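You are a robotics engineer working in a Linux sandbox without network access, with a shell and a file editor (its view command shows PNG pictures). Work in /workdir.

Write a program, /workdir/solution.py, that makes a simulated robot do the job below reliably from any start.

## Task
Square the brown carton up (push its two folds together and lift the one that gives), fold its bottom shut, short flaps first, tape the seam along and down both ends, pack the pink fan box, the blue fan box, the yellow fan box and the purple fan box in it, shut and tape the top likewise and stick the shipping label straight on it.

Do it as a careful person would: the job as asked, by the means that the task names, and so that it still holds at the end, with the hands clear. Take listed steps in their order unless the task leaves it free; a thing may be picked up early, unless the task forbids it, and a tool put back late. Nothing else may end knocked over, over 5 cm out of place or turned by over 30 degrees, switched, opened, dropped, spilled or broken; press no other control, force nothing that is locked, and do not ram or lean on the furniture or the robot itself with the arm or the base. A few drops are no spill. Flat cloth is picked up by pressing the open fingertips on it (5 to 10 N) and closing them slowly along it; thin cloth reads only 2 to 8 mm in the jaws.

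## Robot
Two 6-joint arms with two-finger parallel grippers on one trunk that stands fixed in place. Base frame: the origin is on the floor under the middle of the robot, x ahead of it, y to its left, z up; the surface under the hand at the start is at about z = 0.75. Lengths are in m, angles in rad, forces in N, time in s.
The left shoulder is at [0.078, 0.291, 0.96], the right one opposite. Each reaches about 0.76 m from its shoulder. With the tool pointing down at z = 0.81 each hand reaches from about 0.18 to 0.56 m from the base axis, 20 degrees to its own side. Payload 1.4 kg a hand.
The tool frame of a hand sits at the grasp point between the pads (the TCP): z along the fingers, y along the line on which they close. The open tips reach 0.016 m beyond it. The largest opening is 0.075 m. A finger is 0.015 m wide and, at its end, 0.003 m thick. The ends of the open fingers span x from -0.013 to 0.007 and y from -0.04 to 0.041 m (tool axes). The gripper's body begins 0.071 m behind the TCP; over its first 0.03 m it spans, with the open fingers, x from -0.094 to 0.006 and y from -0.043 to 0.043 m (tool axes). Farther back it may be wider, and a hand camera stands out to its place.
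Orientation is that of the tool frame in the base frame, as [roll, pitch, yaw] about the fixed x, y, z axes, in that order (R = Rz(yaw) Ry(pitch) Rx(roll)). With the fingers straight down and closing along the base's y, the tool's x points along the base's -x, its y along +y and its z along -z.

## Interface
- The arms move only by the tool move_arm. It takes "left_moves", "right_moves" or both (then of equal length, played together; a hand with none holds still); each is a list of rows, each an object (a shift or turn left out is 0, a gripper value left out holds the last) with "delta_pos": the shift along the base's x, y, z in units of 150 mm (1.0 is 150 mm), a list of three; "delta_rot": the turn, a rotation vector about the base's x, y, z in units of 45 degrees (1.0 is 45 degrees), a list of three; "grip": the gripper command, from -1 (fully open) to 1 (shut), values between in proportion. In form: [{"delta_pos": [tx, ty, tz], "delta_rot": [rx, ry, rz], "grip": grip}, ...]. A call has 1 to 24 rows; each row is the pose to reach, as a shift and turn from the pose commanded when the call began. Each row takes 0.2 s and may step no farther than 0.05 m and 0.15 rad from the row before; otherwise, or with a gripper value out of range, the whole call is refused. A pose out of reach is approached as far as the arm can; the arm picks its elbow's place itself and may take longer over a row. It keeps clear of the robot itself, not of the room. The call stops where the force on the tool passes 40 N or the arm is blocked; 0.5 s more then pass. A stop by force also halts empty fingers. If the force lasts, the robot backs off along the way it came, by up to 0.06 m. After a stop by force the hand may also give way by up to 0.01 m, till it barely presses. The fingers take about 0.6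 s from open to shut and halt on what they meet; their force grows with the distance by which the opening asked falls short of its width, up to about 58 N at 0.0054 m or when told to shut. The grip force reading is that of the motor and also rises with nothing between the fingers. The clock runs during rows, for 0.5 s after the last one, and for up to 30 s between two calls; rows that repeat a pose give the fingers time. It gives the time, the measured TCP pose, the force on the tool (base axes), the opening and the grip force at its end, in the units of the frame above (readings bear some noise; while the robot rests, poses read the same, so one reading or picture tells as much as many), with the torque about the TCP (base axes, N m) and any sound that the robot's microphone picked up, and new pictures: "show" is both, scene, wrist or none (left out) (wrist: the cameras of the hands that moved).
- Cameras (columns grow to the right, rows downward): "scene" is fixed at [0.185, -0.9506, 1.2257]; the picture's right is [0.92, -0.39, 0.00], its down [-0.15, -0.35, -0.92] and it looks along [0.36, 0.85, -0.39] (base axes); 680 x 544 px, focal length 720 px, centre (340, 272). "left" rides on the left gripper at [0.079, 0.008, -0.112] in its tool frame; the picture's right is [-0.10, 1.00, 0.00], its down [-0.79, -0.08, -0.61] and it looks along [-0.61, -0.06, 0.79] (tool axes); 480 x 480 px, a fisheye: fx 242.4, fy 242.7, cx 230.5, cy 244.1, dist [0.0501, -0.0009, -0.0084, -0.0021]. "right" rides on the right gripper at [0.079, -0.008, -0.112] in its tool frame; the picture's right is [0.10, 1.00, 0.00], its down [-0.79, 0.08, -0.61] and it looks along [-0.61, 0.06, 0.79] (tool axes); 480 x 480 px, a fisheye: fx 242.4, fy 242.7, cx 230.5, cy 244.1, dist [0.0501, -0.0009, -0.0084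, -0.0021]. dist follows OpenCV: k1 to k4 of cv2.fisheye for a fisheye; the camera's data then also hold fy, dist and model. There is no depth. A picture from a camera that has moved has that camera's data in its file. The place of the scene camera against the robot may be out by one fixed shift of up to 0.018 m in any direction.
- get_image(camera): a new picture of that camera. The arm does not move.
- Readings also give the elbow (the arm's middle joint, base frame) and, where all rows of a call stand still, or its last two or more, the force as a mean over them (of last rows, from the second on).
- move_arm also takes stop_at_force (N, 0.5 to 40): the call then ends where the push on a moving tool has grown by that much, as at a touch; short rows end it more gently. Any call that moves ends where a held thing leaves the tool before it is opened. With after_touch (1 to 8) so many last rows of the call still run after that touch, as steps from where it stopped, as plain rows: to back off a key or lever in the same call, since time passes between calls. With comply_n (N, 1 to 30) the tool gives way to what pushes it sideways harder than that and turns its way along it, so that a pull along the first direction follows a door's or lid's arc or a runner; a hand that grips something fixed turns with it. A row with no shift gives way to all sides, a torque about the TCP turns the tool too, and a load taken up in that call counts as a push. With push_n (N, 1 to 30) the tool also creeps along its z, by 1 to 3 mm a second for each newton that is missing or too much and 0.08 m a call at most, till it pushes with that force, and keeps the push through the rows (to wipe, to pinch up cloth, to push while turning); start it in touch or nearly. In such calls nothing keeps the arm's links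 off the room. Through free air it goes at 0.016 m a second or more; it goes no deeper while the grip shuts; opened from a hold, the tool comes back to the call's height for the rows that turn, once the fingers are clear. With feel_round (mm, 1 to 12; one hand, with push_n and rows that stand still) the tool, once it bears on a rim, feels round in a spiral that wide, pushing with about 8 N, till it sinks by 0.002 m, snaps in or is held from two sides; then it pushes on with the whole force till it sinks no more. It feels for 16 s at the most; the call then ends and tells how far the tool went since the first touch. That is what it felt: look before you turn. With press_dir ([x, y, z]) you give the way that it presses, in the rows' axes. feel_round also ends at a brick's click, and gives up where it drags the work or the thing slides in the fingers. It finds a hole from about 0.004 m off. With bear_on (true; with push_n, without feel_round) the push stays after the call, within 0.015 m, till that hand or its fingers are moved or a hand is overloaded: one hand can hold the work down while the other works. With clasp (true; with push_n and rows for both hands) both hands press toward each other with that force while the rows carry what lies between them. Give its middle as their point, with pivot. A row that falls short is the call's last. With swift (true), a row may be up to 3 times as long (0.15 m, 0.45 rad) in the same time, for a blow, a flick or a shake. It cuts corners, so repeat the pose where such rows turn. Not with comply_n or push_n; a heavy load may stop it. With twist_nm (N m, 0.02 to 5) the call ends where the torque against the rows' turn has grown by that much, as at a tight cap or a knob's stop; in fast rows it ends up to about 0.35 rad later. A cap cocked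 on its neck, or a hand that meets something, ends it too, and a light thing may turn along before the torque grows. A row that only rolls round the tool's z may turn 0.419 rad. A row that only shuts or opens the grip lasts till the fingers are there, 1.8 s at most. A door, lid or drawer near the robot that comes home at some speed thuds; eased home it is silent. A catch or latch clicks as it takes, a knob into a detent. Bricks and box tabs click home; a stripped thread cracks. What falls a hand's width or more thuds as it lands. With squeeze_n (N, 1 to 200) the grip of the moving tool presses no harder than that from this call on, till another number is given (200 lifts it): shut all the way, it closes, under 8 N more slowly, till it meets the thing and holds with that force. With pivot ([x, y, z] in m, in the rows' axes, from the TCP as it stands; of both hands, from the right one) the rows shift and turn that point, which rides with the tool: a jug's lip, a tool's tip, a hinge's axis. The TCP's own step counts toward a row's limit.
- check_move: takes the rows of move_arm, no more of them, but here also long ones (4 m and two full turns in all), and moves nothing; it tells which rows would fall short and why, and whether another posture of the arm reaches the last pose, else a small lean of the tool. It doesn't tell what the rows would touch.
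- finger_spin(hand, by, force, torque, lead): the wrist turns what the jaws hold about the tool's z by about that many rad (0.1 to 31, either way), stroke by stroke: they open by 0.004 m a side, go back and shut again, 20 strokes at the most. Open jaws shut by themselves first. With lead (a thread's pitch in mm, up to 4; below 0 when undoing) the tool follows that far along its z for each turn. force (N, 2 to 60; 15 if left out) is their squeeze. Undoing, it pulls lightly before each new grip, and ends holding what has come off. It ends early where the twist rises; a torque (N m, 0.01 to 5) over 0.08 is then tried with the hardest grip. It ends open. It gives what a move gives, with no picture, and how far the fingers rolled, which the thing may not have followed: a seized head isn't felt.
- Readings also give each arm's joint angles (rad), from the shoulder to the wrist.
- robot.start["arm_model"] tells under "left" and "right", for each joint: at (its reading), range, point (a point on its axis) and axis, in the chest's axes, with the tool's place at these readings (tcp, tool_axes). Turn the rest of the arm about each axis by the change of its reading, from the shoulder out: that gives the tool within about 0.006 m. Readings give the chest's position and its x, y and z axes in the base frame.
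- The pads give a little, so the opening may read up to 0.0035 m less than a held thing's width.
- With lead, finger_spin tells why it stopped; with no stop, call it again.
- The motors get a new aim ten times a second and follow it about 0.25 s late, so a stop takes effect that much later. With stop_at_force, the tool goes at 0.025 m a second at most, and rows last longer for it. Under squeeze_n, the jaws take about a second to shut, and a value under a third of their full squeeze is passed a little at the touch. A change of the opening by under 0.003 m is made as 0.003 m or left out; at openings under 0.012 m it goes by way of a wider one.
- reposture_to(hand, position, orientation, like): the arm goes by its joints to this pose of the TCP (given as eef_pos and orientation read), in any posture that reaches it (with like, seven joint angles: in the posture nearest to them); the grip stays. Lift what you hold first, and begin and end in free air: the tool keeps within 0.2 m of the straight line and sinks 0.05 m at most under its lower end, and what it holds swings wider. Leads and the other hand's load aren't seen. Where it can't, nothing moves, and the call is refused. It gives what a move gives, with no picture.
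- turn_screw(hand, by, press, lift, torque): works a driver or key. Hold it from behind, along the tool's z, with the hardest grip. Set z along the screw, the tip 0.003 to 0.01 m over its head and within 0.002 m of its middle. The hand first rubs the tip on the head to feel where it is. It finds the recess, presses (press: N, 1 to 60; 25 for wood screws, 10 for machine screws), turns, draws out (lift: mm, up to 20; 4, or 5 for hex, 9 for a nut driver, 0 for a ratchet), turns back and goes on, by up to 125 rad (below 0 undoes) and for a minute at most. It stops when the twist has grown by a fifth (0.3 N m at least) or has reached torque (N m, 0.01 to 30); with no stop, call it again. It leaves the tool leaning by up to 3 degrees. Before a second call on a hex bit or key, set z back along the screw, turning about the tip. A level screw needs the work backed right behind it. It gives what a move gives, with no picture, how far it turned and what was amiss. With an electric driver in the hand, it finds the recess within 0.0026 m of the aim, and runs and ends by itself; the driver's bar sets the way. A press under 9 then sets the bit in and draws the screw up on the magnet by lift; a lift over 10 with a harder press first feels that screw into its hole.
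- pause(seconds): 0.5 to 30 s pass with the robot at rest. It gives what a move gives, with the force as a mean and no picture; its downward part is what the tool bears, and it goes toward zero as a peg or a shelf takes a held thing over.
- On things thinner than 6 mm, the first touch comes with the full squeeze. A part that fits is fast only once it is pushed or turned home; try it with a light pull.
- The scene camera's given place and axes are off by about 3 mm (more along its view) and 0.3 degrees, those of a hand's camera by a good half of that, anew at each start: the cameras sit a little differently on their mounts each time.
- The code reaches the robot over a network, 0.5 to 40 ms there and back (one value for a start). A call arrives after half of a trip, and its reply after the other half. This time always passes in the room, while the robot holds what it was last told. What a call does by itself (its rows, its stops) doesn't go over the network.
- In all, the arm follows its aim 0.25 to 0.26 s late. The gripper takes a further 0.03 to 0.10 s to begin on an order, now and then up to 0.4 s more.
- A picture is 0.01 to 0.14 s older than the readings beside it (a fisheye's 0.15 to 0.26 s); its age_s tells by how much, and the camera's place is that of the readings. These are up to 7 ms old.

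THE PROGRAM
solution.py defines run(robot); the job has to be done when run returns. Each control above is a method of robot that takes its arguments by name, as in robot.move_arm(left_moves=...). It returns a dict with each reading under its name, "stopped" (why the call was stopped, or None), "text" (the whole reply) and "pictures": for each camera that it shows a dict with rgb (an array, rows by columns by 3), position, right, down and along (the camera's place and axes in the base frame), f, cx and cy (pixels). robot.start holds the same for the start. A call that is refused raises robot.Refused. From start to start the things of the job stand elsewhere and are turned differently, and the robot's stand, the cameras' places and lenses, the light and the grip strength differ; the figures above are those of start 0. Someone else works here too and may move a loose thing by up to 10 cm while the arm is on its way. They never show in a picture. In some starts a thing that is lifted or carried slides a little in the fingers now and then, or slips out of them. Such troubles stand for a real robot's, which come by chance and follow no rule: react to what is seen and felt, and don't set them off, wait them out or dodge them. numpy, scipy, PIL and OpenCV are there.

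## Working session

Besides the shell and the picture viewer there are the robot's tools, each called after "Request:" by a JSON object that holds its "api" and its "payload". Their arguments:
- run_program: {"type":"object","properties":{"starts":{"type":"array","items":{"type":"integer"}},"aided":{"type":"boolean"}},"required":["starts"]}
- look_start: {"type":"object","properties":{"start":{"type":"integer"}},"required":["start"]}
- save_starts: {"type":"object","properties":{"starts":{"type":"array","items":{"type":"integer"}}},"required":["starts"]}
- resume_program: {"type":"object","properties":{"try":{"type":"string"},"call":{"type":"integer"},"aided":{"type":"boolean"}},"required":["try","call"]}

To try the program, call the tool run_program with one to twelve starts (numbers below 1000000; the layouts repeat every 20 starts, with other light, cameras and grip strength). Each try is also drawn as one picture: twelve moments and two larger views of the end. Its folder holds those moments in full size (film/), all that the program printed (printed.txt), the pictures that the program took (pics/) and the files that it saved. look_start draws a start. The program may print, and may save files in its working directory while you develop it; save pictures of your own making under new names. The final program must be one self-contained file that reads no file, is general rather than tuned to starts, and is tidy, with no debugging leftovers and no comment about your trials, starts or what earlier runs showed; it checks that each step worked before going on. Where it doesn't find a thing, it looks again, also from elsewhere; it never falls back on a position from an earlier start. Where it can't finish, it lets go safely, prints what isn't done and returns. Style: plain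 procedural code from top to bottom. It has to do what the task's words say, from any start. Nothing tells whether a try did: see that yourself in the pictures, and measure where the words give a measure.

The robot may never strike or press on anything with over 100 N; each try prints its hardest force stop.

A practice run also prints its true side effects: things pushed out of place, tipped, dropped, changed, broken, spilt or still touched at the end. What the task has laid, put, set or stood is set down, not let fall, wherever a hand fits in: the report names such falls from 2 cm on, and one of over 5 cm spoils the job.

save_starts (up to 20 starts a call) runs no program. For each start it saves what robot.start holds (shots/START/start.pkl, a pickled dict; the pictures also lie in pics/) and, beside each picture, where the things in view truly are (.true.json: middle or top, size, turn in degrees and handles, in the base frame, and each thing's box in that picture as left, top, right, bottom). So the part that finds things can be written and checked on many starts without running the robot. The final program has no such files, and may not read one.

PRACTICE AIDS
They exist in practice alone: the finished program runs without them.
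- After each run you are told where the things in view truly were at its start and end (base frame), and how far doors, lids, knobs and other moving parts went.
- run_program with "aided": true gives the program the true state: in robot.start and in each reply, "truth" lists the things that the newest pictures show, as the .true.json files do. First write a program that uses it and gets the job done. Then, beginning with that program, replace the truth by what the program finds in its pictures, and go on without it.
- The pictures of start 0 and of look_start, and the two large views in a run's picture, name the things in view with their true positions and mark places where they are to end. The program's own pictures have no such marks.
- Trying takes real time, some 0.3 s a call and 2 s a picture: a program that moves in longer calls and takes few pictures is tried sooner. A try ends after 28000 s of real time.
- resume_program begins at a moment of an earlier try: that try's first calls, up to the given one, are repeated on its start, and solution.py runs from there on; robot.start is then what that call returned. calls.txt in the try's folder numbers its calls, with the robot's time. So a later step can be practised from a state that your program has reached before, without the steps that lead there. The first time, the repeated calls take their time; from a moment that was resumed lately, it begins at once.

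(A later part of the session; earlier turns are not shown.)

```bash
cd /workdir && cat parts/p5_carton.py parts/p6_clasp.py
```

```text
# ---------------------------------------------------------------- the carton: its shape, and finding it

HALF = vec(.087, .122, .05)
FLAP = .086
HINGE = (.051, .047, .051, .047)
FAR, LEFT, NEAR, RIGHT = range(4)
OVERBEND = 135
OUTWARD = [Rz(90 * side)[:, 0].round() for side in range(4)]


def carton_at(at, R, shear=90, upper=(0, 0, 0, 0), lower=(0, 0, 0, 0)):
    """The opened carton: y runs along its length, z through it. Flap angles count inward from straight."""
    shape = np.array([[sin(shear), -cos(shear), 0], [0, 1, 0]]) * HALF[:2, None]
    posts = np.array([(1, -1), (1, 1), (-1, 1), (-1, -1), (1, -1)]) @ shape
    walls, flaps = [], []
    for side, (a, b) in enumerate(zip(posts, posts[1:])):
        middle, width, facing = at + R @ (a + b) / 2, np.linalg.norm(b - a), R @ Rz(heading(b - a) - 90)
        walls.append(block(middle, facing, [.004, width, 2 * HINGE[side]]))
        for end, angle in ((facing, upper[side]), (facing @ Rx(180), lower[side])):
            flaps.append(block(middle + end @ (HINGE[side] * UP + Ry(-angle)[:, 2] * FLAP / 2), end @ Ry(-angle),
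                               [.004, width - .004, FLAP]))
    return Record(at=at, R=R, angle=heading(R[:, 1]) - 90, shear=shear, upper=list(upper), lower=list(lower),
                  plates=walls + flaps, blocks=walls + flaps)


def update_carton(**changes):
    known = {name: getattr(things['carton'], name) for name in ('at', 'R', 'shear', 'upper', 'lower')}
    things['carton'] = carton_at(**{**known, **changes})
    return things['carton']


def on_table(carton, x, y, R, **changes):
    """The carton with these axes, resting on the table at x, y."""
    state = {'shear': carton.shear, 'upper': carton.upper, 'lower': carton.lower, **changes}
    lowest = min(centre[2] - abs(axes[2]) @ half for centre, axes, half in carton_at(NONE, R, **state).plates)
    return carton_at(vec(x, y, TABLE - lowest), R, **state)


def find_carton(known, views, flaps=(), shears=False):
    """Fits the carton's place on the table, and if asked its shear and the angles of some upper flaps."""
    flaps = list(flaps)
    leaflet = [solid(things['leaflet'].blocks[0])]
    images = [evidence(view, ['brown']) for view in views]
    images = [np.where(silhouette(view, leaflet) & (image < 0), 2 * image, image) for view, image in zip(views, images)]

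    def model(x):
        upper = np.array(known.upper, float)
        upper[flaps] = x[4:]
        return on_table(known, x[0], x[1], Rz(x[2]) @ known.R, shear=x[3], upper=upper)

    start = [*known.at[:2], 0, known.shear] + [known.upper[side] for side in flaps]
    x, match = fit(lambda x: [plate(p) for p in model(x).plates], [start], [.012, .012, 6, 10 * shears] + [12] * len(flaps),
                   views, images, vec(.05, .05, 20, 20, *[20] * len(flaps)))
    return model(x), match


def see_carton(hands=HANDS, flaps=(), shears=False, others=()):
    """Looks at the carton and notes how it stands."""
    carton = things['carton']
    points = corners_of(block(carton.at, carton.R, [.18, .25, .2]))
    views = look_around(points, hands, 60, look_around(points, hands, 35))
    keep('carton', views, (flaps, shears))  # dev
    things['carton'], match = find_carton(carton, views, flaps, shears)
    for other in others if match < .85 else ():
        things['carton'], match = max((things['carton'], match), find_carton(other, views, flaps, shears), key=lambda x: x[1])
    c = things['carton']; note('seen', I(c.at, 1000), 'y%.0f s%.0f' % (c.angle, c.shear), I(c.upper), '%.2f' % match)  # dev
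    return things['carton']


# ---------------------------------------------------------------- squaring up

def squaring_options(flat, hand, blocks):
    """Shut fingertips, leaning outward, at one of the two folds."""
    s = SIDE[hand]
    for x, lean, pitch in product((0, -.015, .015, -.03, .03), (30, 26), (15, 5, 25, 35)):
        R = flat.R @ Rx(-s * lean) @ Ry(-pitch) @ DOWN
        poses = [(flat.at + flat.R @ [x, s * (FLAT[1] / 2 + out), z], R) for out, z in ((.008, .05), (.008, 0), (-.01, 0))]
        if hand == 'right':
            poses += [raising_pose(poses[1][0] + flat.R @ [0, .18, 0], flat.R, R, angle) for angle in (45, 90, 135)]
        yield option(hand, poses, blocks, x=x, bonus=(lean - 30) / 1000 - abs(x) / 8 - abs(pitch - 15) / 3000)


def raising_pose(hinge, C, R, angle):
    """The right fingertips while the wall that they lift stands at this angle; they slip under its edge on the way."""
    under = np.interp(angle, [25, 55], [0, .02])
    slope = max(angle, 60)
    return hinge + C @ [0, -.172 * cos(angle) + under * cos(slope), .172 * sin(angle) - under * sin(slope)], R


def span():
    return np.linalg.norm(pose('left')[0] - pose('right')[0])


def raise_fold(height):
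    """Pushes the two folds together, with the right fingertips at this height, and lifts the fold that gives."""
    flat = things['carton']
    C = flat.R
    pairs = pairings(*[squaring_options(flat, hand, obstacles('carton')) for hand in HANDS])
    plan = best_of([pair for pair in pairs if abs(pair.left.x - pair.right.x) < .02], 'push the folds')
    for choice in (plan.left, plan.right):
        travel(choice.hand, choice.poses[0], opening=.002)
    settle(*HANDS)
    seen, match = find_flat(snap(*HANDS), [flat.place])
    say('hover', I((seen.place - flat.place) * [1000, 1000, 1]), '%.2f' % match)  # dev
    if match > .5 and np.linalg.norm(seen.at - flat.at) > .02:
        return False
    left, right = plan.left.poses[1], plan.right.poses[1]
    move(.01, left=shifted(left, .01 * UP), right=shifted(right, .01 * UP))
    move(.002, left=shifted(left, -.005 * UP), right=shifted(right, -.005 * UP))
    ground = {hand: pose(hand)[0][2] - TABLE for hand in HANDS}
    note('touch', I(list(ground.values()), 1000), plan.left.x, plan.right.x, I(plan.room, 1000))  # dev
    left, right = shifted(left, ground['left'] * UP), shifted(right, (ground['right'] + height) * UP)
    for _ in range(4):
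        move(.01, left=left, right=right)
        move(.004, left=shifted(left, C @ [0, -.012, 0]), right=shifted(right, C @ [0, .018, 0]))
        miss = right[0][2] - pose('right')[0][2]
        note('miss', I(miss, 1e4), I(span(), 1000))  # dev
        if abs(miss) < .001:
            break
        arms['right'].trim = arms['right'].trim + miss * UP
    left, right = [(pose(hand)[0], R) for hand, (_, R) in zip(HANDS, (left, right))]
    hinge = right[0] + C @ [0, .172, -.006]

    def push(angle, force):
        along = force * C @ unit([0, .244 + .172 * cos(angle), -.172 * sin(angle)])
        move(.01, left=(*left, along * [-1, -1, .3] - 2 * UP), right=(*raising_pose(hinge, C, right[1], angle), along))
        note(angle, force, I(span(), 1000), I(C.T @ (pose('left')[0] - left[0]), 1000), I(C.T @ (pose('right')[0] - arms['right'].goal[0]), 1000))  # dev
        return np.linalg.norm(felt('right')) > force / 2

    gives = False
    if push(2, 5) and push(3, 10):
        width = span()
        for force in (12, 15, 18, 21):
            if not push(32, force):
                break
            gives = span() < width - .009
            if gives:
                break
    if gives:
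        for angle, force in ((45, 6), (60, 2), (75, 1), (92, 0)):
            push(angle, force)
    else:
        push(32, 0)
    move(left=shifted(left, C @ [0, .02, 0] - .07 * left[1][:, 2]))
    move(left=shifted(arms['left'].goal, C @ [0, .1, .03]))
    if gives:
        move(.015, right=[raising_pose(hinge, C, right[1], angle) for angle in (105, 120, OVERBEND)])
        wait(10)
        note('over')  # dev
        move(.015, right=[raising_pose(hinge, C, right[1], angle) for angle in (120, 105, 90, 75)])
        note('back')  # dev
        things['carton'] = on_table(carton_at(NONE, C), *(hinge + C @ [-plan.right.x, .11, 0])[:2], C @ Ry(-90), shear=82)
    move(right=shifted(arms['right'].goal, C @ [0, -.05, .03]))
    return gives


def square_up():
    for tries in attempts('square the carton'):
        flat = things['carton']
        if raise_fold((.005, .003, .007)[tries % 3]):
            see_carton(shears=True)
            return
        things['carton'] = find_flat(look_around(corners_of(flat.blocks[0]), steepness=60), [flat.place])[0]


# ---------------------------------------------------------------- carrying the carton between both hands

CLASP = 7.


def carried(carton, side, roll, swing, place):
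    """Poses of the carton while it is lifted, rolled about one wall's normal, swung about the vertical and set down."""
    way = []
    for share in (0, .25, .5, .75, 1):
        R = Rz(swing * share) @ carton.R @ turned(OUTWARD[side] * np.radians(roll * share))
        way.append(on_table(carton, *(carton.at[:2] + (place - carton.at[:2]) * share), R))
    height = max(max(step.at[2] for step in way) + .02, way[0].at[2] + .05, way[-1].at[2] + .05)
    return [(way[0].at, way[0].R)] + [(vec(*step.at[:2], height), step.R) for step in way] + [(way[-1].at, way[-1].R)]


def clasp_options(hand, carton, side, offset, way, blocks, spread):
    """Fingertips on a wall: spread ones steer the carton, shut ones are a pivot."""
    own = carton_at(NONE, np.eye(3), 90, carton.upper, carton.lower)
    middle, facing, half = own.plates[side]
    opening = WIDEST if spread else .002
    at, R = [np.array(column) for column in zip(*(way[:1] + way + way[-1:]))]
    tips = at + R @ (middle + offset) + R @ facing[:, 0] * np.r_[.03, [.005] * len(way), .03][:, None]
    if spread:
        frames = R @ facing
        holds = [(spin, tilt, 0) for spin, tilt in product(range(0, 360, 15), (-40, -34, -27, -15, 0, 15, 27, 34, 40))
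                 if (abs(offset @ facing) + abs(Rx(spin)[:, 1]) * .04 < half - .008)[1:].all()]
    else:
        frames = np.array([Rz(heading(normal)) for normal in R @ facing[:, 0]])
        holds = list(product(range(-60, 61, 30), (-55, -40), (-90, -45, 0, 45, 90)))
    axes = frames @ np.array([Rx(spin) @ Ry(tilt - 90) @ Rz(twist) for spin, tilt, twist in holds])[:, None]
    for n in np.flatnonzero(joints_for(hand, tips, axes)[1].min(1) > .08):
        limp = spread and max(carton.upper + carton.lower) < 45
        slippery = np.interp(abs(holds[n][1]), [27, 34, 40], [0, .003, .02]) if spread else .008 * (holds[n][1] < -45)
        choice = option(hand, list(zip(tips, axes[n])), blocks, opening, side=side,
                        bonus=-.015 * abs(sin(holds[n][0])) * limp - slippery - np.linalg.norm(offset) / 10)
        choice.hold = holds[n], I(offset, 1000)  # dev
        if choice.room > 0:
            near = np.concatenate([(choice.balls[..., :3] - at[:, None]) @ R, choice.balls[..., 3:]], -1)
            if gap_to_blocks(near[:, ~FINGERTIPS], own.plates).min() > .004:
                yield choice


def clasp_plans(carton, side, roll, swing, place):
    way, blocks = carried(carton, side, roll, swing, place), obstacles('carton')
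    sides = dict(zip(HANDS, (side, (side + 2) % 4)))
    room = min(gap_of(carton_at(*step, 90, carton.upper, carton.lower).plates, blocks + FIXED) for step in way[2:])
    plans = []
    for hand, along, through in product(HANDS, (0, -.035, .035), (0, -.02, .02)) if room > 0 else ():
        offset = OUTWARD[side - 1] * along + UP * through
        steering = list(clasp_options(hand, carton, sides[hand], offset, way, blocks, True))
        pivots = list(clasp_options(OTHER[hand], carton, sides[OTHER[hand]], offset, way, blocks, False)) if steering else []
        plans += pairings(*(steering, pivots)[::SIDE[hand]], most=12)
    for plan in plans:
        plan.way, plan.room = way, min(plan.room, room)
    return plans


def carry_carton(plan):
    """Clasps the carton by two walls and takes it along a way. Tells whether it stayed between the hands."""
    hands = (plan.left, plan.right)
    width = np.linalg.norm(plan.left.poses[1][0] - plan.right.poses[1][0])

    def go(numbers, force, sink=0., step=.01):
        move(step, **{c.hand: [(*shifted(c.poses[n], -sink * UP), -force * plan.way[n - 1][1] @ OUTWARD[c.side])
                               for n in numbers] for c in hands})
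        note(list(numbers), force, I(span() - width, 1000), *[I(pose(h)[0] - arms[h].goal[0], 1000) for h in HANDS])  # dev
        return abs(span() - width) < .018

    say('clasp', I(plan.room, 1000), plan.left.hold, plan.right.hold, plan.left.opening)  # dev
    for choice in hands:
        travel(choice.hand, choice.poses[0], opening=choice.opening)
    settle(*HANDS)
    go([1], .5)
    held = go([1], CLASP) and go([2], CLASP)
    if held:
        held = go(range(3, 7), CLASP, step=.02)
        go([7], CLASP * held, .002)
        update_carton(at=plan.way[-1][0], R=plan.way[-1][1])
        move(.01, **{c.hand: [pose(c.hand), c.poses[8]] for c in hands})
    else:
        move(.01, **{c.hand: c.poses[0] for c in hands})
    return held


def turn_carton(sides, roll, yaws):
    """Rolls the carton about a wall's normal onto the work place, with the first of these yaws that leaves the arms room."""
    carton, plans = things['carton'], []
    for shift, yaw, side in product(((0, 0), (0, .04), (.03, .04), (-.03, .04), (.02, .08)), yaws, sides):
        swing = wrapped(yaw + 90 * side - heading(carton.R @ OUTWARD[side]))
        plans += clasp_plans(carton, side, roll, swing, link.work[:2] + shift)
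        if any(plan.room > .008 and plan.bonus > -.017 for plan in plans):
            break
    say('turn', yaw, shift)  # dev
    plan = best_of(plans, 'turn the carton')
    carry_carton(plan)
    at, R = plan.way[-1]
    see_carton(shears=True, others=[carton, on_table(carton, *at[:2], R @ turned(OUTWARD[plan.left.side] * np.radians(-roll)))])
    carton = things['carton']
    if carton.R[2, 2] < -.9:
        update_carton(R=carton.R @ Rx(180), shear=180 - carton.shear, upper=carton.lower, lower=carton.upper)


def stand_up():
    for _ in attempts('stand the carton up'):
        if things['carton'].R[2, 2] > .9:
            to_work()
            return
        turn_carton([LEFT], 90, (link.work[2], 20, 0))


def to_work(slack=3):
    """Brings the upright carton to where it is worked on, unless it stands about right. Tells whether it stood so."""
    for tries in range(3):
        carton = things['carton']
        if np.linalg.norm(carton.at[:2] - link.work[:2]) < .006 * slack and abs(carton.angle - link.work[2]) < slack:
            return not tries
        turn_carton([LEFT, FAR], 0, link.work[2] + vec(1, 8, 14))
    return False


def top_height():
    """Feels how high the carton is in its middle, down to a little under its rim."""
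    carton = things['carton']
    probes = [option(hand, [(vec(*carton.at[:2], TABLE + z), Rz(yaw) @ Ry(-lean) @ DOWN) for z in (.21, .15)],
                     obstacles('carton')) for hand, yaw, lean in product(['right'], (0, 30), (10, 20))]
    rest('left')
    above, below = best_of(probes, 'feel into the carton').poses
    travel('right', above, opening=.002)
    settle('right')
    move(.01, right=below)
    height = pose('right')[0][2] - TABLE
    say('top', I(height, 1000), I(felt('right')))  # dev
    move(right=above)
    return height


def flip():
    """Rolls the carton over in two steps. Its outline hardly shows which side is open, so a finger makes sure."""
    see_carton()
    for _ in attempts('turn the carton over', 10):
        carton = things['carton']
        if carton.lower[FAR] > 45:
            if top_height() < .163:
                to_work()
                return
            update_carton(upper=carton.lower, lower=carton.upper)
            see_carton(shears=True)
        turn_carton([FAR], 90, (50, 60, 70, 40))
```

```bash
cd /workdir && cat parts/p7_flaps.py parts/p8_tape.py
```

```text
# ---------------------------------------------------------------- the flaps

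CREASE = (.38, .23, .38, .23)
STRADDLE = .04
PAST_LEVEL = (115, 135, 153)


def folding_pose(side, way, angle, along, lean, pitch, twist):
    """Fingertips that push an upper flap inward (way 1) or outward (-1) at this angle, with the force that it takes."""
    carton = things['carton']
    middle, facing, _ = carton.plates[side]
    depth = np.interp(angle, [30, 110], [.022, .04 if side in (LEFT, RIGHT) else .022])
    flap, finger = Ry(-angle), Ry(-way * max(way * angle, -lean))
    tip = vec(0, along, HINGE[side]) + flap[:, 2] * FLAP + finger @ [.005 * way, 0, -depth]
    effort = ([0, 55], [0, 1]) if carton.upper[side] < -25 else ([0, 15, 45], [0, 1.3, 1])
    force = CREASE[side] / (FLAP - depth) * np.interp(way * (angle - carton.upper[side]), *effort)
    push = -way * force / (finger[:, 0] @ flap[:, 0]) * facing @ finger[:, 0]
    return middle + facing @ tip, facing @ Ry(way * lean) @ Rx(pitch) @ Rz(twist) @ DOWN, push


def folding_option(hand, side, end, along, leans, pitches, twist, blocks, beyond=()):
    """A way to bend an upper flap to an angle and perhaps on through further ones. It starts above the flap's edge."""
    start = things['carton'].upper[side]
    way = np.sign(end - start)
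    poses = [folding_pose(side, way, angle, along, *[np.interp(way * angle, [20, 90], pair) for pair in (leans, pitches)], twist)
             for angle in np.r_[np.linspace(start, end, 7), beyond]]
    poses.insert(0, shifted(poses[0], things['carton'].R @ OUTWARD[side] * .022 * way))
    poses.insert(0, shifted(poses[0], -.04 * poses[0][1][:, 2]))
    return option(hand, poses, blocks, along=along, pitch=pitches[1], bonus=leans[0] / 5000 - abs(along) / 20,
                  hold=(along, leans, pitches, twist),  # dev
                  )


def short_flap_options(hand, beyond):
    side, carton = LEFT if hand == 'left' else RIGHT, things['carton']
    blocks = obstacles('carton') + [carton.plates[4 + 2 * FAR], shifted(carton.plates[4 + 2 * NEAR], -.012 * UP)]
    s = SIDE[hand]
    leans = ((20, 5), (28, 16)) if hand == 'left' else ((20, 5), (10, 5), (5, 0))
    for lean, first, last, twist in product(leans, (8, -8, -25, 25), (8, 16, 0, -10), (-90, -115)):
        yield folding_option(hand, side, 95, s * .042, lean, (s * first, s * last), s * twist, blocks, beyond)


def reach_flaps(*choices):
    for choice in choices:
        say('fold', choice.hand, choice.hold, I(choice.room, 1000))  # dev
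        travel(choice.hand, choice.poses[0], opening=max(choice.opening, .002))
    move(.015, **{choice.hand: choice.poses[1] for choice in choices})
    settle(*[choice.hand for choice in choices])


def fold(**ways):
    """Takes flaps round, pushing harder where one lags. A hand that is not named takes up the level part of the push."""
    effort = dict.fromkeys(ways, 1)
    backing = {hand: arms[hand].goal for hand in HANDS if hand not in ways}
    for row in zip(*ways.values()):
        for _ in range(4):
            goals = {hand: (p, R, force * effort[hand]) for hand, (p, R, force) in zip(ways, row)}
            level = sum(force for _, _, force in goals.values()) * [1, 1, 0]
            if not move(.012, **goals, **{hand: (p, R, force * UP - level) for hand, (p, R, force) in backing.items()}):
                raise Stuck('a flap is jammed')
            short = {hand: (p - pose(hand)[0]) @ force / max(np.linalg.norm(force), 1) for hand, (p, _, force) in goals.items()}
            effort = {hand: np.clip(effort[hand] + 25 * short[hand], .8, 2) for hand in ways}
            if max(short.values()) < .005:
                break
        lag(_, I(list(effort.values()), 100))  # dev
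        if max(short.values()) > .025:
            raise Stuck('a flap does not give')


def leave_flaps(*choices):
    ways = {hand: [(*arms[hand].goal[:2], arms[hand].goal[2] * UP)] * 3 for hand in HANDS}
    move(.015, **{**ways, **{choice.hand: [choice.poses[n][:2] for n in (8, 6, 0)] for choice in choices}})
    lag('out')  # dev


def set_flaps(angles):
    update_carton(upper=[angles.get(side, angle) for side, angle in enumerate(things['carton'].upper)])


def fold_short_flaps():
    """Folds both short flaps in at once, so that the carton stays put, and so far that they spring back to level."""
    plan = best_of(pairings(*[short_flap_options(hand, PAST_LEVEL) for hand in HANDS]), 'fold the short flaps')
    reach_flaps(plan.left, plan.right)
    fold(left=plan.left.poses[2:], right=plan.right.poses[2:])
    wait(10)
    leave_flaps(plan.left, plan.right)
    set_flaps({LEFT: 90, RIGHT: 90})


def long_flap_plan():
    blocks = obstacles('carton')
    far = [folding_option('left', FAR, 90, along, (lean, 8), (pitch, -36), -90, blocks)
           for along, lean, pitch in product((.02, .035), (25, 15), (-30, -45, -55))]
    near = [folding_option('right', NEAR, 90, along, (first, lean), (pitch, pitch), twist, blocks)
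            for along, lean, pitch, twist in product((.01, .03), (42, 35), (0, -15, -30), (180, 150))
            for first in ((lean,) if things['carton'].upper[NEAR] > -25 else (30, 20, 10))]
    return best_of(pairings(far, near), 'fold the long flaps')


def straddle(plan):
    """The left hand, which holds the far flap, spreads its fingers over the seam and frees the right hand."""
    carton = things['carton']
    R = carton.R @ Rx(plan.left.pitch) @ Rz(-90) @ DOWN
    finger = carton.at + carton.R @ [STRADDLE / 2, plan.left.along, HINGE[FAR] + .005]
    tipped = turned(carton.R[:, 1] * .25) @ R
    move(.012, grip={'left': STRADDLE}, hold=2, left=(finger - tipped[:, 1] * STRADDLE / 2, tipped, -7 * UP))
    lag('spread')  # dev
    move(.012, left=(finger - R[:, 1] * STRADDLE / 2, R, -15 * UP))
    lag('straddle')  # dev
    move(.015, right=[plan.right.poses[-1][:2], shifted(plan.right.poses[-1][:2], carton.R @ [-.03, -.03, .05])])
    set_flaps({FAR: 90, NEAR: 90})
    lag('alone')  # dev


def fold_long_flaps():
    """While the far flap is folded, the right hand backs the carton straight opposite, or else it would spin."""
    plan = long_flap_plan()
    reach_flaps(plan.left, plan.right)
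    opposite = things['carton'].R @ [0, plan.left.along + plan.right.along - .005, -.028]
    move(.012, right=[shifted(at, opposite) for at in plan.right.poses[1:3]])
    fold(left=plan.left.poses[2:])
    move(.015, left=[(*plan.left.poses[-1][:2], -16 * UP)] * 2,
         right=[shifted(plan.right.poses[1], opposite), plan.right.poses[1]])
    fold(right=plan.right.poses[2:])
    straddle(plan)


def short_bottom():
    fold_short_flaps()
    see_carton(flaps=(FAR, NEAR), shears=True)
    to_work(5)


def shut_top():
    """The right short flap comes to lie on a box and cannot be creased further, so the right hand keeps it down."""
    see_carton(flaps=(FAR, NEAR))
    long = long_flap_plan()
    short = best_of(pairings(short_flap_options('left', PAST_LEVEL), short_flap_options('right', ())), 'fold the short flaps')
    carton = things['carton']
    flaps = [carton_at(carton.at, carton.R, upper=[angle] * 4).plates[4 + 2 * FAR] for angle in range(0, 91, 10)]
    blocks = obstacles('carton') + flaps + [carton.plates[4 + 2 * NEAR]]
    props = [option('right', [folding_pose(RIGHT, 1, 96, short.right.along, lean, pitch, twist)] * 9, blocks,
                    bonus=-np.hypot(lean, pitch) / 5000,
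                    hold=(lean, pitch, twist),  # dev
                    )
             for lean, pitch, twist in product((5, 15, 25, 35), (0, -12, 12, 24), (115, 150, 180))]
    props = [pair.right for pair in pairings([short.left], props) if pair.room > .005]
    prop = best_of(pairings([long.left], props), 'hold the short flap down').right
    say('prop', prop.hold, I(prop.room, 1000))  # dev
    reach_flaps(short.left, short.right)
    fold(left=short.left.poses[2:9], right=short.right.poses[2:])
    move(.012, right=(*prop.poses[0][:2], -16 * UP))
    lag('prop')  # dev
    fold(left=short.left.poses[9:])
    wait(10)
    leave_flaps(short.left)
    set_flaps({LEFT: 90, RIGHT: 90})
    reach_flaps(long.left)
    fold(left=long.left.poses[2:])
    move(.015, left=(*long.left.poses[-1][:2], -16 * UP), right=prop.poses[0][:2])
    set_flaps({FAR: 90})
    move(.015, right=shifted(prop.poses[0][:2], .03 * UP))
    lag('free')  # dev
    reach_flaps(long.right)
    fold(right=long.right.poses[2:])
    straddle(long)


# ---------------------------------------------------------------- the tape gun

ROLLER = .0125
GUN_BALLS = np.array([(x, y, z, .013) for x, y in ((0, 0), (-.012, .015), (-.04, 0), (-.07, 0)) for z in (-.016, .016)]
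                     + [(*(ROLL_AT + .027 * Rz(angle)[:, 0]), .03) for angle in range(0, 360, 60)]
                     + [(x, .034, 0, .017) for x in (-.22, -.255, -.29)])


def gun_load(lean, turn, tilt=0):
    R = Rx(-tilt) @ Ry(-lean) @ Rz(turn) @ DOWN
    return load_of(((vec(-.187, .034, -.004) if turn else vec(-.205 + lean / 2000, .034, 0)) + R @ TIP, R), GUN_BALLS, 4.3, vec(-.12, .05, 0), .022)


def gun_over(carton, y, z, slope, x=0.):
    """The gun with its roller y along the seam and z over the shut flaps, and its handle rising at a slope."""
    return carton.at + carton.R @ [x, y, HINGE[FAR] + .002 + z], carton.R @ Rz(-90) @ Ry(slope) @ Rx(90)


END = HALF[1] + .002 + ROLLER
TAPE_WAY = ((-END - .02, -.045, 87), (-END, .025, 82), (-.05, ROLLER, 70), (0, ROLLER, 55), (.05, ROLLER, 46),
            (.1, ROLLER, 38), (END, ROLLER, 36), (END, -.045, 36), (END, -.045, 58), (END + .015, -.045, 36))


def gun_grasps(turn, spots):
    blocks = obstacles('gun')
    options = [grasp_option('right', gun_load(lean, turn), spots, blocks, AROUND_HANDLE)
               for lean in ((20, 14) if turn else (25, 15, 5))]
    if turn or ranked(options):
        return options
    return [grasp_option('right', gun_load(lean, 0, tilt), spots, blocks, AROUND_HANDLE) for lean, tilt in ((25, 14), (-3, 0))]


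def parking_spot(gun, places, turns):
    """The best of these places to move the gun to, where the hand can then take it with each of these turns."""
    blocks, spots = obstacles('gun') + reserved(), []
    for place in places:
        spot = gun_lying(*place)
        spot.room, spot.bonus = room_for(spot, blocks), -spot.at[1] / 20
        for turn, where in [(turn, [spot]) for turn in turns] + [(0, [gun, spot])]:
            if spot.room > 0:
                spot.room = min(spot.room, max(choice.room for choice in gun_grasps(turn, where)))
        spots.append(spot)
    return best_of(spots, 'move the gun')


def move_gun(spot):
    relocate('gun', best_of(gun_grasps(0, [things['gun'], spot]), 'grip the gun'))


def ready_gun():
    """Turns the gun on the table till the hand can take it the other way round, as taping needs."""
    for _ in attempts('turn the gun'):
        gun = things['gun']
        if gap_of(gun.blocks, reserved()) > -.01 and ranked(gun_grasps(180, [gun])):
            return
        move_gun(parking_spot(gun, product(np.arange(.22, .52, .02), np.arange(-.68, -.42, .02), range(30, 91, 10)), [180]))


def take_gun():
    for _ in attempts('take the gun'):
        ready_gun()
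        choice = best_of(gun_grasps(180, [things['gun']]), 'grip the gun')
        if fetch('gun', choice, holding(choice.grip, *gun_over(things['carton'], *TAPE_WAY[0]))):
            link.parked = choice.spots[0]
            keep('inhand', snap('right'))  # dev
            return


def roll(*steps, step=.008):
    """Moves the gun through (y, z, slope, push along the seam, push down)."""
    carton = things['carton']
    moved = move(step, right=[(*holding(arms['right'].load, *gun_over(carton, y, z, slope)), carton.R @ [0, along, -down])
                              for y, z, slope, along, down in steps])
    at = carton.R.T @ (load_pose('right')[0] - gun_over(carton, 0, 0, 0)[0])
    lag(I(np.array(steps[-1]) * [1000, 1000, 1, 1, 1]), 'at', I(at, 1000), true_gun())  # dev
    if not moved or behind('right') > .035:
        raise Stuck('the gun is off its way')
    return at


def holding_options():
    """The left fingertips on the far flap, where they steady the carton and let the gun pass."""
    carton, load = things['carton'], arms['right'].load
    gun = option('right', [holding(load, *gun_over(carton, *place)) for place in TAPE_WAY[2:]], [], load.width, load)
    passing = np.array([commanded_shape('right', *at) for at in gun.poses])
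    for along, turn, lean, twist in product(np.arange(-.055, .1, .035), (-115, -123, -131, -140), (52, 60, 68), (0, 30, 60)):
        at = carton.at + carton.R @ [.066, along, HINGE[FAR] + .008], carton.R @ Rz(turn) @ Ry(-lean) @ Rz(twist) @ DOWN
        choice = option('left', [shifted(at, .025 * UP), at, (*at, -13 * UP)], obstacles('carton'))
        if choice.room > 0:
            choice.room = min(choice.room, gap_between(choice.balls[1], gun.balls).min(),
                              gap_between(commanded_shape('left', *choice.poses[2]), passing).min() - APART)
        choice.hold = I(along, 1000), turn, lean, twist  # dev
        yield choice


def tape_seam():
    roll((-END, -.045, 87, 0, 0))
    roll((-END, -.045, 87, 5, 0))
    roll((-END, -.01, 87, 4, 0))
    roll((-END - .002, -.008, 87, 0, 0), (-END - .002, .025, 82, 0, 0), (-END + .025, .025, 70, 0, 0))
    roll((-END + .025, ROLLER, 70, 0, 0), (-END + .025, ROLLER, 70, 0, 9), (-END + .035, ROLLER, 73, 0, 9))
    hold = best_of(holding_options(), 'steady the carton')
    say('hold', hold.hold, I(hold.room, 1000))  # dev
    move(.015, left=[arms['left'].goal[:2], shifted(arms['left'].goal[:2], things['carton'].R @ [0, .025, .02])])
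    lag('off')  # dev
    move(.015, grip={'left': .002}, left=hold.poses[0])
    move(.01, left=hold.poses[1:])
    roll((-.05, ROLLER, 70, 0, 8), (0, ROLLER, 55, 0, 7), (END - .025, ROLLER, 38, 0, 7))
    roll((END - .02, ROLLER, 38, 0, 0), (END + .004, ROLLER, 38, 0, 0), (END + .004, -.03, 36, 0, 0))
    roll((END, -.03, 36, -4, 1))
    roll((END, -.045, 36, -4, 2))
    for slope in (45, 55, 62):
        roll((END + max(0, .024 * sin(slope) - .011 * cos(slope) - ROLLER), -.045, slope, -4, 1))
    roll((END + .004, -.045, 55, 0, 0), (END + .015, -.045, 36, 0, 0))
    keep('taped', snap('right', 'left'))  # dev


def lay_gun_down():
    move(.015, left=[arms['left'].goal[:2], shifted(arms['left'].goal[:2], .03 * UP)])
    move(.015, right=holding(arms['right'].load, *gun_over(things['carton'], END + .015, .03, 45, -.06)))
    lag('free')  # dev
    travel('right', holding(arms['right'].load, link.parked.at + .07 * UP, link.parked.R), step=.025)
    settle('right')
    if still_holds('gun', 'right'):
        set_down('gun', 'right', link.parked)


def put_gun_back():
    home = link.gun_home.place
    for _ in attempts('put the gun back'):
        gun = things['gun']
        if np.linalg.norm(gun.blocks[0][0] - link.gun_home.blocks[0][0]) < .035 and abs(wrapped(gun.place[2] - home[2])) < 22:
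            return
        spots = []
        for x, y, turn in product((0, -.02, .02), (0, -.02, .02), (0, -10, 10, -20, 20)):
            spot = gun_lying(*(link.gun_home.blocks[0][0] + Rz(home[2] + turn) @ (HANDLE_AT - ROLL_AT))[:2] + [x, y], home[2] + turn)
            spot.room = min(max(choice.room for choice in gun_grasps(0, [gun, spot])), gap_of(spot.blocks, obstacles('gun')), .01)
            spot.bonus = -np.hypot(x, y) / 5 - abs(turn) / 3000
            spots.append(spot)
        move_gun(best_of(spots, 'put the gun back'))
```

```bash
cd /workdir && cat parts/p9_pack.py parts/pa_label.py parts/pz_run.py; cat g.sh f.sh lg.py
```

```text
# ---------------------------------------------------------------- the fan boxes

BOX_BALLS = np.array([(x, y, 0, .02) for x in (-.045, -.015, .015, .045) for y in (-.008, .008)])
BERTHS = ((-.052, -.056, 0), (.015, -.03, 0), (.042, .02, 0), (-.043, -.044, BOX[2]))
WORK_PLACES = ((.4, -.16, 38), (.42, -.16, 40), (.385, -.16, 35), (.37, -.16, 32), (.39, -.11, 39), (.39, -.08, 42))


def box_load(lean, turn):
    return load_of((Rz(turn) @ [-.014, 0, .006], Rz(turn) @ Ry(-lean) @ DOWN), BOX_BALLS, .5, NONE, BOX[1])


BOX_GRIPS = [(hand, box_load(lean, turn)) for hand, lean, turn in product(HANDS, (0, 15, 30, 45), (0, 180))]


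def box_spots(blocks, rate=lambda box: .012):
    """The free spots for a box, each with the room that a function gives it."""
    spots = []
    for x, y, angle in product(np.arange(.22, .6, .025), np.arange(-.1, .45, .025), range(0, 180, 30)):
        spot = box_at(x, y, angle)
        room = room_for(spot, blocks) - .01
        if room > 0:
            room = min(room, rate(spot))
            spots += [Record(**vars(box_at(x, y, angle + turn)), room=room, bonus=(y - x) / 50) for turn in (0, 180)]
    return spots


def box_grasps(box, blocks):
    return ranked(grasp_option(hand, load, [box], blocks, AROUND_BOX) for hand, load in BOX_GRIPS)


def moving_options(name, spots, later=()):
    """Ways to take a box to one of these spots, best to one where some later blocks leave room to grip it again."""
    blocks, options = obstacles(name), []
    for spot, grasp in product(ranked(spots), box_grasps(things[name], blocks)):
        choice = grasp_option(grasp.hand, grasp.grip, [things[name], spot], blocks, AROUND_BOX)
        if choice.room > 0:
            choice.name, choice.room = name, min(choice.room, spot.room) - .004
            choice.bonus = spot.bonus - .02 * (gap_to_blocks(choice.balls[2:], later).min() < .015)
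        options += ranked([choice])
        if len(options) > 200:
            break
    return options


def dragging_options(name):
    """Fingertips on a box's top that draw it toward the left shoulder."""
    box, blocks = things[name], obstacles(name)
    for swerve, length in product((0, -25, 25, -50, 50), (.08, .04)):
        pull = length * Rz(heading(SHOULDER['left'] - box.at) + swerve)[:, 0]
        tip = box.at + BOX[2] / 2 * UP - box.R[:, 1] * (box.R[:, 1] @ unit(pull)) * .008
        free = min(room_for(box_at(*box.place + pull * share), blocks) for share in (.5, 1))
        for hand, turn, lean, twist in product(HANDS, (0, -45, 45), (30, 38), (0, -60, 60, -105, 105)) if free > 0 else ():
            R = Rz(heading(box.at - SHOULDER[hand]) + turn) @ Ry(-lean) @ Rz(twist) @ DOWN
            choice = option(hand, [(p, R) for p in (tip + .03 * UP, tip, tip + pull, tip + pull + .03 * UP)], blocks,
                            name=name, bonus=length * cos(swerve) / 4, way=unit(pull))
            choice.room = min(choice.room, free)
            yield choice


def drag(choice):
    name, hand, (above, start, end, off) = choice.name, choice.hand, choice.poses
    before = things[name]
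    rest(OTHER[hand])
    travel(hand, above, opening=.002)
    settle(hand)
    if np.linalg.norm(find_again(name, hand).at - before.at) < .01:
        force = 2.5 * choice.way - 5 * UP
        move(.006, **{hand: [start, (*start, -5 * UP), (*start, force), (*end, force)]})
        say('drag', name, I(choice.room, 1000), I(end[0] - start[0], 1000), I(pose(hand)[0] - end[0], 1000))  # dev
        things[name] = box_at(*before.place + (pose(hand)[0] - start[0]) * [1, 1, 0])
        move(.015, **{hand: [pose(hand), off]})
        find_again(name, hand)


def move_box(choice):
    rest(OTHER[choice.hand])
    relocate(choice.name, choice)


def shift_box(name, spots):
    """Takes a box to one of these spots. If it cannot be gripped, it is drawn nearer or a neighbour makes way."""
    options = moving_options(name, spots)
    drags = [] if options else ranked(dragging_options(name))
    if drags:
        drag(drags[0])
    else:
        zone = [block(things[name].at, things[name].R, BOX + .16)]
        for other in () if options else BOXES[BOXES.index(name) + 1:]:
            if gap_of(things[other].blocks, zone) < 0:
                options += moving_options(other, box_spots(obstacles(other) + zone))
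        move_box(best_of(options, 'reach the %s box' % name))


def splay_near_flap():
    """Bends the near flap out of the way of the hand's camera, while the left hand holds the carton by the far flap."""
    carton, blocks = things['carton'], obstacles('carton')
    centre, axes, _ = carton.plates[4 + 2 * FAR]
    pinches = []
    for along, pitch in product((.02, .04, .06), (-25, -35, -45)):
        at = centre + axes[:, 1] * along, axes @ Rx(pitch) @ Rz(-90) @ DOWN
        pinches.append(option('left', [shifted(at, .06 * UP)] + [at] * 8, blocks, .04, bonus=-along / 10,
                              hold=(along, pitch),  # dev
                              ))
    pulls = [folding_option('right', NEAR, -108, along, (lean, 0), (pitch, pitch), twist, blocks)
             for along, lean, pitch, twist in product((-.02, 0, .02), (8, 0), (0, -15, -30), (180, 150, 120))]
    plan = best_of(pairings(pinches, pulls), 'open the carton wide')
    reach_flaps(plan.left, plan.right)
    set_jaws(squeeze=30, left=0)
    move(.01, left=(*plan.left.poses[1], -6 * UP))
    fold(right=plan.right.poses[2:])
    leave_flaps(plan.right)
    set_flaps({NEAR: -57})
    move(.01, left=plan.left.poses[1])
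    set_jaws(left=.04)
    move(.02, left=plan.left.poses[0])
    see_carton(flaps=(FAR, NEAR))


def packing_grips(name, box):
    return [grasp_option('right', box_load(5, turn), [box], obstacles(name), AROUND_BOX) for turn in (0, 180)]


def inside(y, z):
    """The right hand with a box at y along the carton and z over its floor."""
    carton = things['carton']
    return holding(box_load(5, 0), vec(*carton.at[:2], TABLE + .008 + BOX[2] / 2) + carton.R @ [-.005, y, z], carton.R)


def pack(name, first, last, floor):
    """Lowers a box into the carton at one place along it, and slides it on to another, pushing its neighbours along."""
    def rate(box):
        return max(choice.room for choice in packing_grips(name, box))

    for _ in attempts('pack the %s box' % name, 12):
        if rate(things[name]) < .003:
            shift_box(name, box_spots(obstacles(name), rate))
            continue
        rest('left')
        if fetch(name, ranked(packing_grips(name, things[name]))[0], inside(first, .135)):
            break
    keep('inhand', snap('right'))  # dev
    move(.015, right=inside(first, floor + .006))
    settle('right')
    move(.006, right=[inside(last, floor + .004), inside(last, floor - .003)])
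    lag('in')  # dev
    arms['right'].load = None
    set_jaws(right=BOX[1] + .007)
    move(.015, right=[inside(last, floor + .03), inside(first, .135)])
    keep('packed', snap('right')); lag('up', *[I(things['carton'].R.T @ (np.array(DEV.T[n + ' fan box']['centre']) - true_carton()[0]), 1000) for n in BOXES[:BOXES.index(name) + 1] if true_carton()])  # dev


def close_up_row():
    """Pushes the boxes on the floor together, which leaves room to crease the left flap."""
    move(.015, grip={'right': .002}, right=[inside(.05, .135), inside(.07, .03)])
    move(.008, right=[inside(.07, 0), inside(.038, 0), inside(.06, .01)])
    move(.015, right=inside(.04, .135))


def pack_boxes():
    for name, (first, last, floor) in zip(BOXES, BERTHS):
        if floor:
            close_up_row()
        pack(name, first, last, floor)


def carton_at_work(place):
    return on_table(carton_at(NONE, np.eye(3), lower=[90] * 4), *place[:2], Rz(place[2]))


def clear_boxes():
    """Moves the boxes that lie in the reserved room or would be shut in behind the carton, as far as that can be done now."""
    def shut_in(name):
        return name not in moved and not box_grasps(things[name], obstacles('carton', *BOXES[:BOXES.index(name) + 1]) + walls)

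    walls, moved = carton_at_work(link.work).blocks, []
    for _ in range(10):
        gaps = {name: gap_of(things[name].blocks, reserved()) for name in BOXES}
        options = ranked(choice for name, gap in gaps.items() if gap < -.003 or gap < .04 and shut_in(name)
                         for choice in moving_options(name, box_spots(obstacles(name) + reserved()), walls))
        drags = ranked(choice for name, gap in gaps.items() if gap < -.025 and not options
                       for choice in dragging_options(name) if choice.way[1] > .5)
        if options:
            move_box(options[0])
            moved.append(options[0].name)
        elif drags:
            drag(drags[0])
        else:
            break
    rest(*HANDS)


def make_room():
    """Chooses where to work on the carton, and moves the boxes and the gun out of the way."""
    def room(place):
        fixed = things['label'].blocks + things['leaflet'].blocks
        return min(gap_of(carton_at_work(place).blocks, fixed), place[0] - things['table'].near - .09, .03)

    link.work, link.gun_home = vec(*max(WORK_PLACES, key=room)), things['gun']
    say('work', I(link.work * [100, 100, 1]), I([gap_of(things[n].blocks, reserved()) for n in BOXES + ('gun',)], 1000))  # dev
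    clear_boxes()
    for _ in attempts('move the gun aside'):
        gun = things['gun']
        if max(choice.room for choice in squaring_options(things['carton'], 'right', gun.blocks)) > .008:
            return
        move_gun(parking_spot(gun, gun.place + list(product((-.03, 0, .03), (-.03, -.05, -.07), (-20, -10, 0))), []))


def ready_table():
    ready_gun()
    clear_boxes()


# ---------------------------------------------------------------- the label

PINCH = .015
DROOP = 17
LABEL_BALLS = np.array([(*(Ry(DROOP) @ [x, y, 0] - [.04, 0, 0]), .012) for x in (0, .03, .06, .09) for y in (-.03, 0, .03)])


def label_grip(at, R, slant, side, lean, back=0., up=0.):
    """Fingers above and below the near end of a label, coming in at a slant and bending that end up by a lean."""
    return at + R @ [PINCH - LABEL[0] / 2 - back, -.02 * sin(slant), up], R @ Ry(lean) @ Rz(slant) @ Ry(90) @ Rz(90 * side)


def label_plan():
    """A way to take the label that also lets the hand lay it along the seam, in the middle of a long flap."""
    label, carton, plans = things['label'], things['carton'], []
    blocks = obstacles('label') + label.blocks[:1]
    for grip in product(range(-45, 46, 15), (1, -1)):
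        picks = [option('right', [label_grip(label.at, label.R, *grip, lean, back * cos(lean / 2), back * sin(lean / 2) + .002)
                                  for back in (.03, 0)], blocks, .04, lean=lean, bonus=-lean / 1000)
                 for lean in range(0, 51, 5)]
        lays = []
        for flap, way, lean in product((-1, 1), (-1, 1), range(20, 51, 5)):
            spot = carton.at + carton.R @ [flap * .04, 0, HINGE[FAR] + .002], carton.R @ Rz(90 * way)
            steps = ((lean - 15, 0, .1), (lean - 15, -lean / 4000, .097 * sin(lean)), (lean - 8, -lean / 10000, lean / 1100),
                     (lean, 0, .008), (lean, 0, .012), (lean, .04, .02))
            lays.append(option('right', [label_grip(*spot, *grip, *step) for step in steps], blocks, .002, spot=spot, lean=lean,
                               bonus=-lean / 1000))
        plans += [Record(pick=pick, lay=lay, grip=grip, room=min(pick.room, lay.room, .004),
                         bonus=pick.bonus + lay.bonus - abs(grip[0]) / 3000)
                  for pick, lay in product(ranked(picks), ranked(lays))]
    return best_of(plans, 'handle the label')


def see_label(at, R, views):
    """How far a label that is about at this pose is turned from it, or None if there is none."""
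    x, match = fit(lambda x: [solid(block(at + [x[0], x[1], 0], Rz(x[2]) @ R, LABEL))], [NONE], [.004, .004, 4],
                   views, [whiteness(view) for view in views], vec(.02, .02, 20))
    keep('label', views, (at, R)); say('label', I(x * [1000, 1000, 1]), '%.2f' % match, *[I(DEV.T['shipping label'][k], f) for k, f in (('centre', 1000), ('yaw', 1), ('tilt', 1), ('foot_top_z', 1000)) if 'shipping label' in DEV.T])  # dev
    return x[2] if match > .5 else None


def take_label():
    """Peels the label off its feeder and brings it over the carton."""
    for _ in attempts('take the label', 4):
        rest('left')
        look('right', corners_of(things['label'].blocks[1]), (), 70)
        label, plan = find_again('label', 'right'), label_plan()
        say('plan', plan.grip, plan.pick.lean, plan.lay.lean, I(plan.lay.spot[0], 1000), I(plan.room, 1e4))  # dev
        travel('right', plan.pick.poses[0], opening=.04)
        settle('right')
        move(.008, right=plan.pick.poses[1])
        settle('right')
        set_jaws(squeeze=20, right=0)
        move(.006, right=label_grip(label.at, label.R, *plan.grip, plan.pick.lean, .01, .1))
        arms['right'].load = load_of(label_grip(NONE, np.eye(3), *plan.grip, 0), LABEL_BALLS, 0, NONE, -.001)
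        travel('right', plan.lay.poses[0], step=.02)
        settle('right')
        R = plan.lay.spot[1] @ Ry(plan.lay.lean - 15 + DROOP)
        at = plan.lay.poses[0][0] - R @ label_grip(NONE, np.eye(3), *plan.grip, 0)[0]
        if see_label(at, R, look('left', corners_of(block(at, R, LABEL)), (), 55)) is not None:
            return plan.lay
        arms['right'].load = None


def stick_label():
    """Lays the label down from its far end on, and draws the fingers out from under its near end."""
    see_carton()
    lay = take_label()
    move(.008, right=lay.poses[1])
    move(.004, right=lay.poses[2:4])
    arms['right'].load = None
    move(grip={'right': .013}, hold=3, right=lay.poses[4])
    move(.004, right=lay.poses[5])
    rest('left')
    smooth_label(*lay.spot)


def smooth_label(at, R):
    """Presses the whole label down with the fingertips, and looks whether it sits straight."""
    spots = [at + R @ [x, 0, 0] for x in np.linspace(.05, -.05, 9)]
    dabs = best_of((option('right', [(spot, R @ Ry(lean) @ Rz(turn) @ DOWN) for spot in spots], obstacles('carton'), .05,
                           bonus=-abs(lean) / 1000) for lean, turn in product((0, -10, 10, -20, 20), (0, 180))),
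                   'smooth the label').poses
    travel('right', shifted(dabs[0], .03 * UP), opening=.015)
    settle('right')
    for opening in (.015, .05):
        move(grip={'right': opening}, hold=2, right=shifted(dabs[0], .015 * UP))
        move(.012, right=[step for dab in dabs for step in (shifted(dab, .012 * UP), dab, (*dab, -12 * UP), (*dab, -12 * UP),
                                                            shifted(dab, .012 * UP))])
    move(right=shifted(dabs[-1], .05 * UP))
    askew = see_label(at, R, look_around(corners_of(block(at, R, LABEL)), steepness=70))
    note('labelled')  # dev
    if askew is None or abs(askew) > 8:
        raise Stuck('the label does not sit straight on the carton')
STEPS = [survey, make_room, square_up, ready_table, stand_up, short_bottom, fold_long_flaps, take_gun, tape_seam, lay_gun_down, flip, splay_near_flap, pack_boxes, shut_top, take_gun, tape_seam, lay_gun_down, put_gun_back, stick_label]
#!/bin/bash
# g.sh RUNNUMBER: events and ends of all starts
for d in /workdir/runs/$1_start*; do echo "--- ${d##*/}"; awk '/ == /{s=$4} /STOP|!!|FAIL|END|thud|REPLAY/{print s, $0}' $d/dev.txt | sed -E 's/; the commanded pose.*//; s/stopped in row [0-9]+ //; s/!! the [a-z]+ [a-z]+ the/!!/; s/ best_of:[0-9]+//' | cut -c1-170 | tail -${2:-8}; done
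#!/bin/bash
# f.sh RUN PATTERN [ENDPATTERN]: condensed log
cat /workdir/runs/$1/dev.txt | grep -v "heard rip" | sed -E 's/ (bb|fb|lb)(9[01]|89)//g; s/ rb9.//; s/up18?[078]0? //; s/ lw8[78]//; s/ up[01] / /; s/ +/ /g' | if [ -z "$F" ]; then sed -E 's/ F [-0-9]+,[-0-9,]+ [-0-9]+,[-0-9,]+//'; else cat; fi | sed -n "/$2/,/${3:-ZZZZ}/p" | cut -c1-${W:-150}
from off import *
run,k,h,a,b=sys.argv[1:6]; load(run,int(k))
for r in pickle.load(open(f'runs/{run}/log.pkl','rb')):
    if int(a)<=r['call']<=int(b) and h+'_force' in r:
        link.reply=r; print(r['call'],I(pose(h)[0],1000),'F',I(felt(h)),'q',I(np.degrees(strained(h)[0])),'j',I(jaws(h),1000),(r['stopped'] or '')[:30],r.get('heard') or '')
```

```bash
cd /workdir && ./f.sh 065_start22 "== 4" | cut -c1-140; ls runs/065_start22 | head -50; grep work runs/065_start22/dev.txt
```

```text
#135 == 4 stand_up t=285
#135 turn 20 (0, 0)
#135 clasp 25 ((255, 27, 0), '35,0,0') ((60, -40, 0), '35,0,0') 0.075
#140 [1] 0.5 1 -3,-0,-1 2,-1,-0 C 318,-93,838 y7/0 up90 lw84
#141 [1] 7.0 1 -3,-1,-1 2,-1,0 C 318,-93,839 y7/0 up90 lw84
#142 [2] 7.0 2 -6,2,-11 -1,1,-4 C 313,-92,930 y6/-1 up91 lw85
#143 [3, 4, 5, 6] 7.0 0 5,-1,1 0,-3,-6 C 364,-164,934 y15/0 up178 lw92
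#144 [7] 7.0 0 4,-1,4 2,-2,-0 C 364,-164,888 y16/0 up179 lw91
#153 seen 368,-160,887 y17 s90 0,0,0,0 0.95 C 363,-164,886 y17/0 lw91
#153 turn 33.0 (0, 0)
#153 clasp 30 ((180, 34, 0), '0,0,20') ((60, -55, -90), '0,0,20') 0.075
#157 [1] 0.5 -0 -2,-2,-2 2,-1,0 C 364,-165,886 y17/0 lw90
#158 [1] 7.0 -1 -1,-1,-1 2,0,1 C 364,-165,886 y17/0 lw90
#159 [2] 7.0 0 -4,1,-12 -1,2,-4 C 361,-164,929 y16/-1 up178 lw90
#160 [3, 4, 5, 6] 7.0 -1 1,-0,-5 -2,-1,-3 C 364,-166,933 y31/-0 lw91
#161 [7] 7.0 -2 1,-2,1 -1,-1,2 C 365,-166,886 y32/0 lw91
#170 seen 371,-161,887 y32 s91 0,0,0,0 0.97 C 366,-166,886 y32/0 lw91
#170 == 5 short_bottom t=355
#170 fold left (0.042, (28, 16), (8, 8), -115) 25
#171 STOP stopped in row 9 (left hand): the held thing left the tool; the commanded pose is now the measured one
#174 fold right (-0.042, (10, 5), (25, 0), 115) 8
#180 0 100,100 d-1,0,-0 d-1,-1,1 C 392,-134,886 y55/0 lw89
#181 0 80,80 d8,-25,7 d-11,31,-4 C 418,-156,886 y58/0
#182 0 80,80 d3,-16,8 d-10,22,-4 C 422,-160,886 y59/0 lb4
#183 0 80,80 d6,-8,-1 d-8,15,-2 C 435,-167,886 y59/0 lb6 lw82
#187 3 165,137 d9,-1,8 d-16,7,8 C 438,-163,886 y59/0 lb10 lw82
#191 3 200,200 d20,-1,8 d-14,4,19 C 448,-154,886 y59/0 ft-10 lb18 lw81
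#195 3 200,200 d26,3,10 d-9,5,29 C 454,-146,884 y59/0 ft-16 lb22 lw81
#195 FAIL Stuck a flap does not give short_bottom:1559 fold_short_flaps:1514 fold:1497
c_0.pkl
c_1.pkl
c_2.pkl
c_3.pkl
c_4.pkl
c_5.pkl
calls.txt
dev.txt
film
film.png
k0047_survey.pkl
k0051_pink.pkl
k0053_pink.pkl
k0055_pink.pkl
k0060_pink.pkl
k0062_pink.pkl
k0064_pink.pkl
k0066_pink.pkl
k0069_pink.pkl
k0117_carton.pkl
k0120_gun.pkl
k0153_carton.pkl
k0170_carton.pkl
log.pkl
pics
printed.txt
solution.py
#47 work 37,-16,32 -20,56,182,238,75
```

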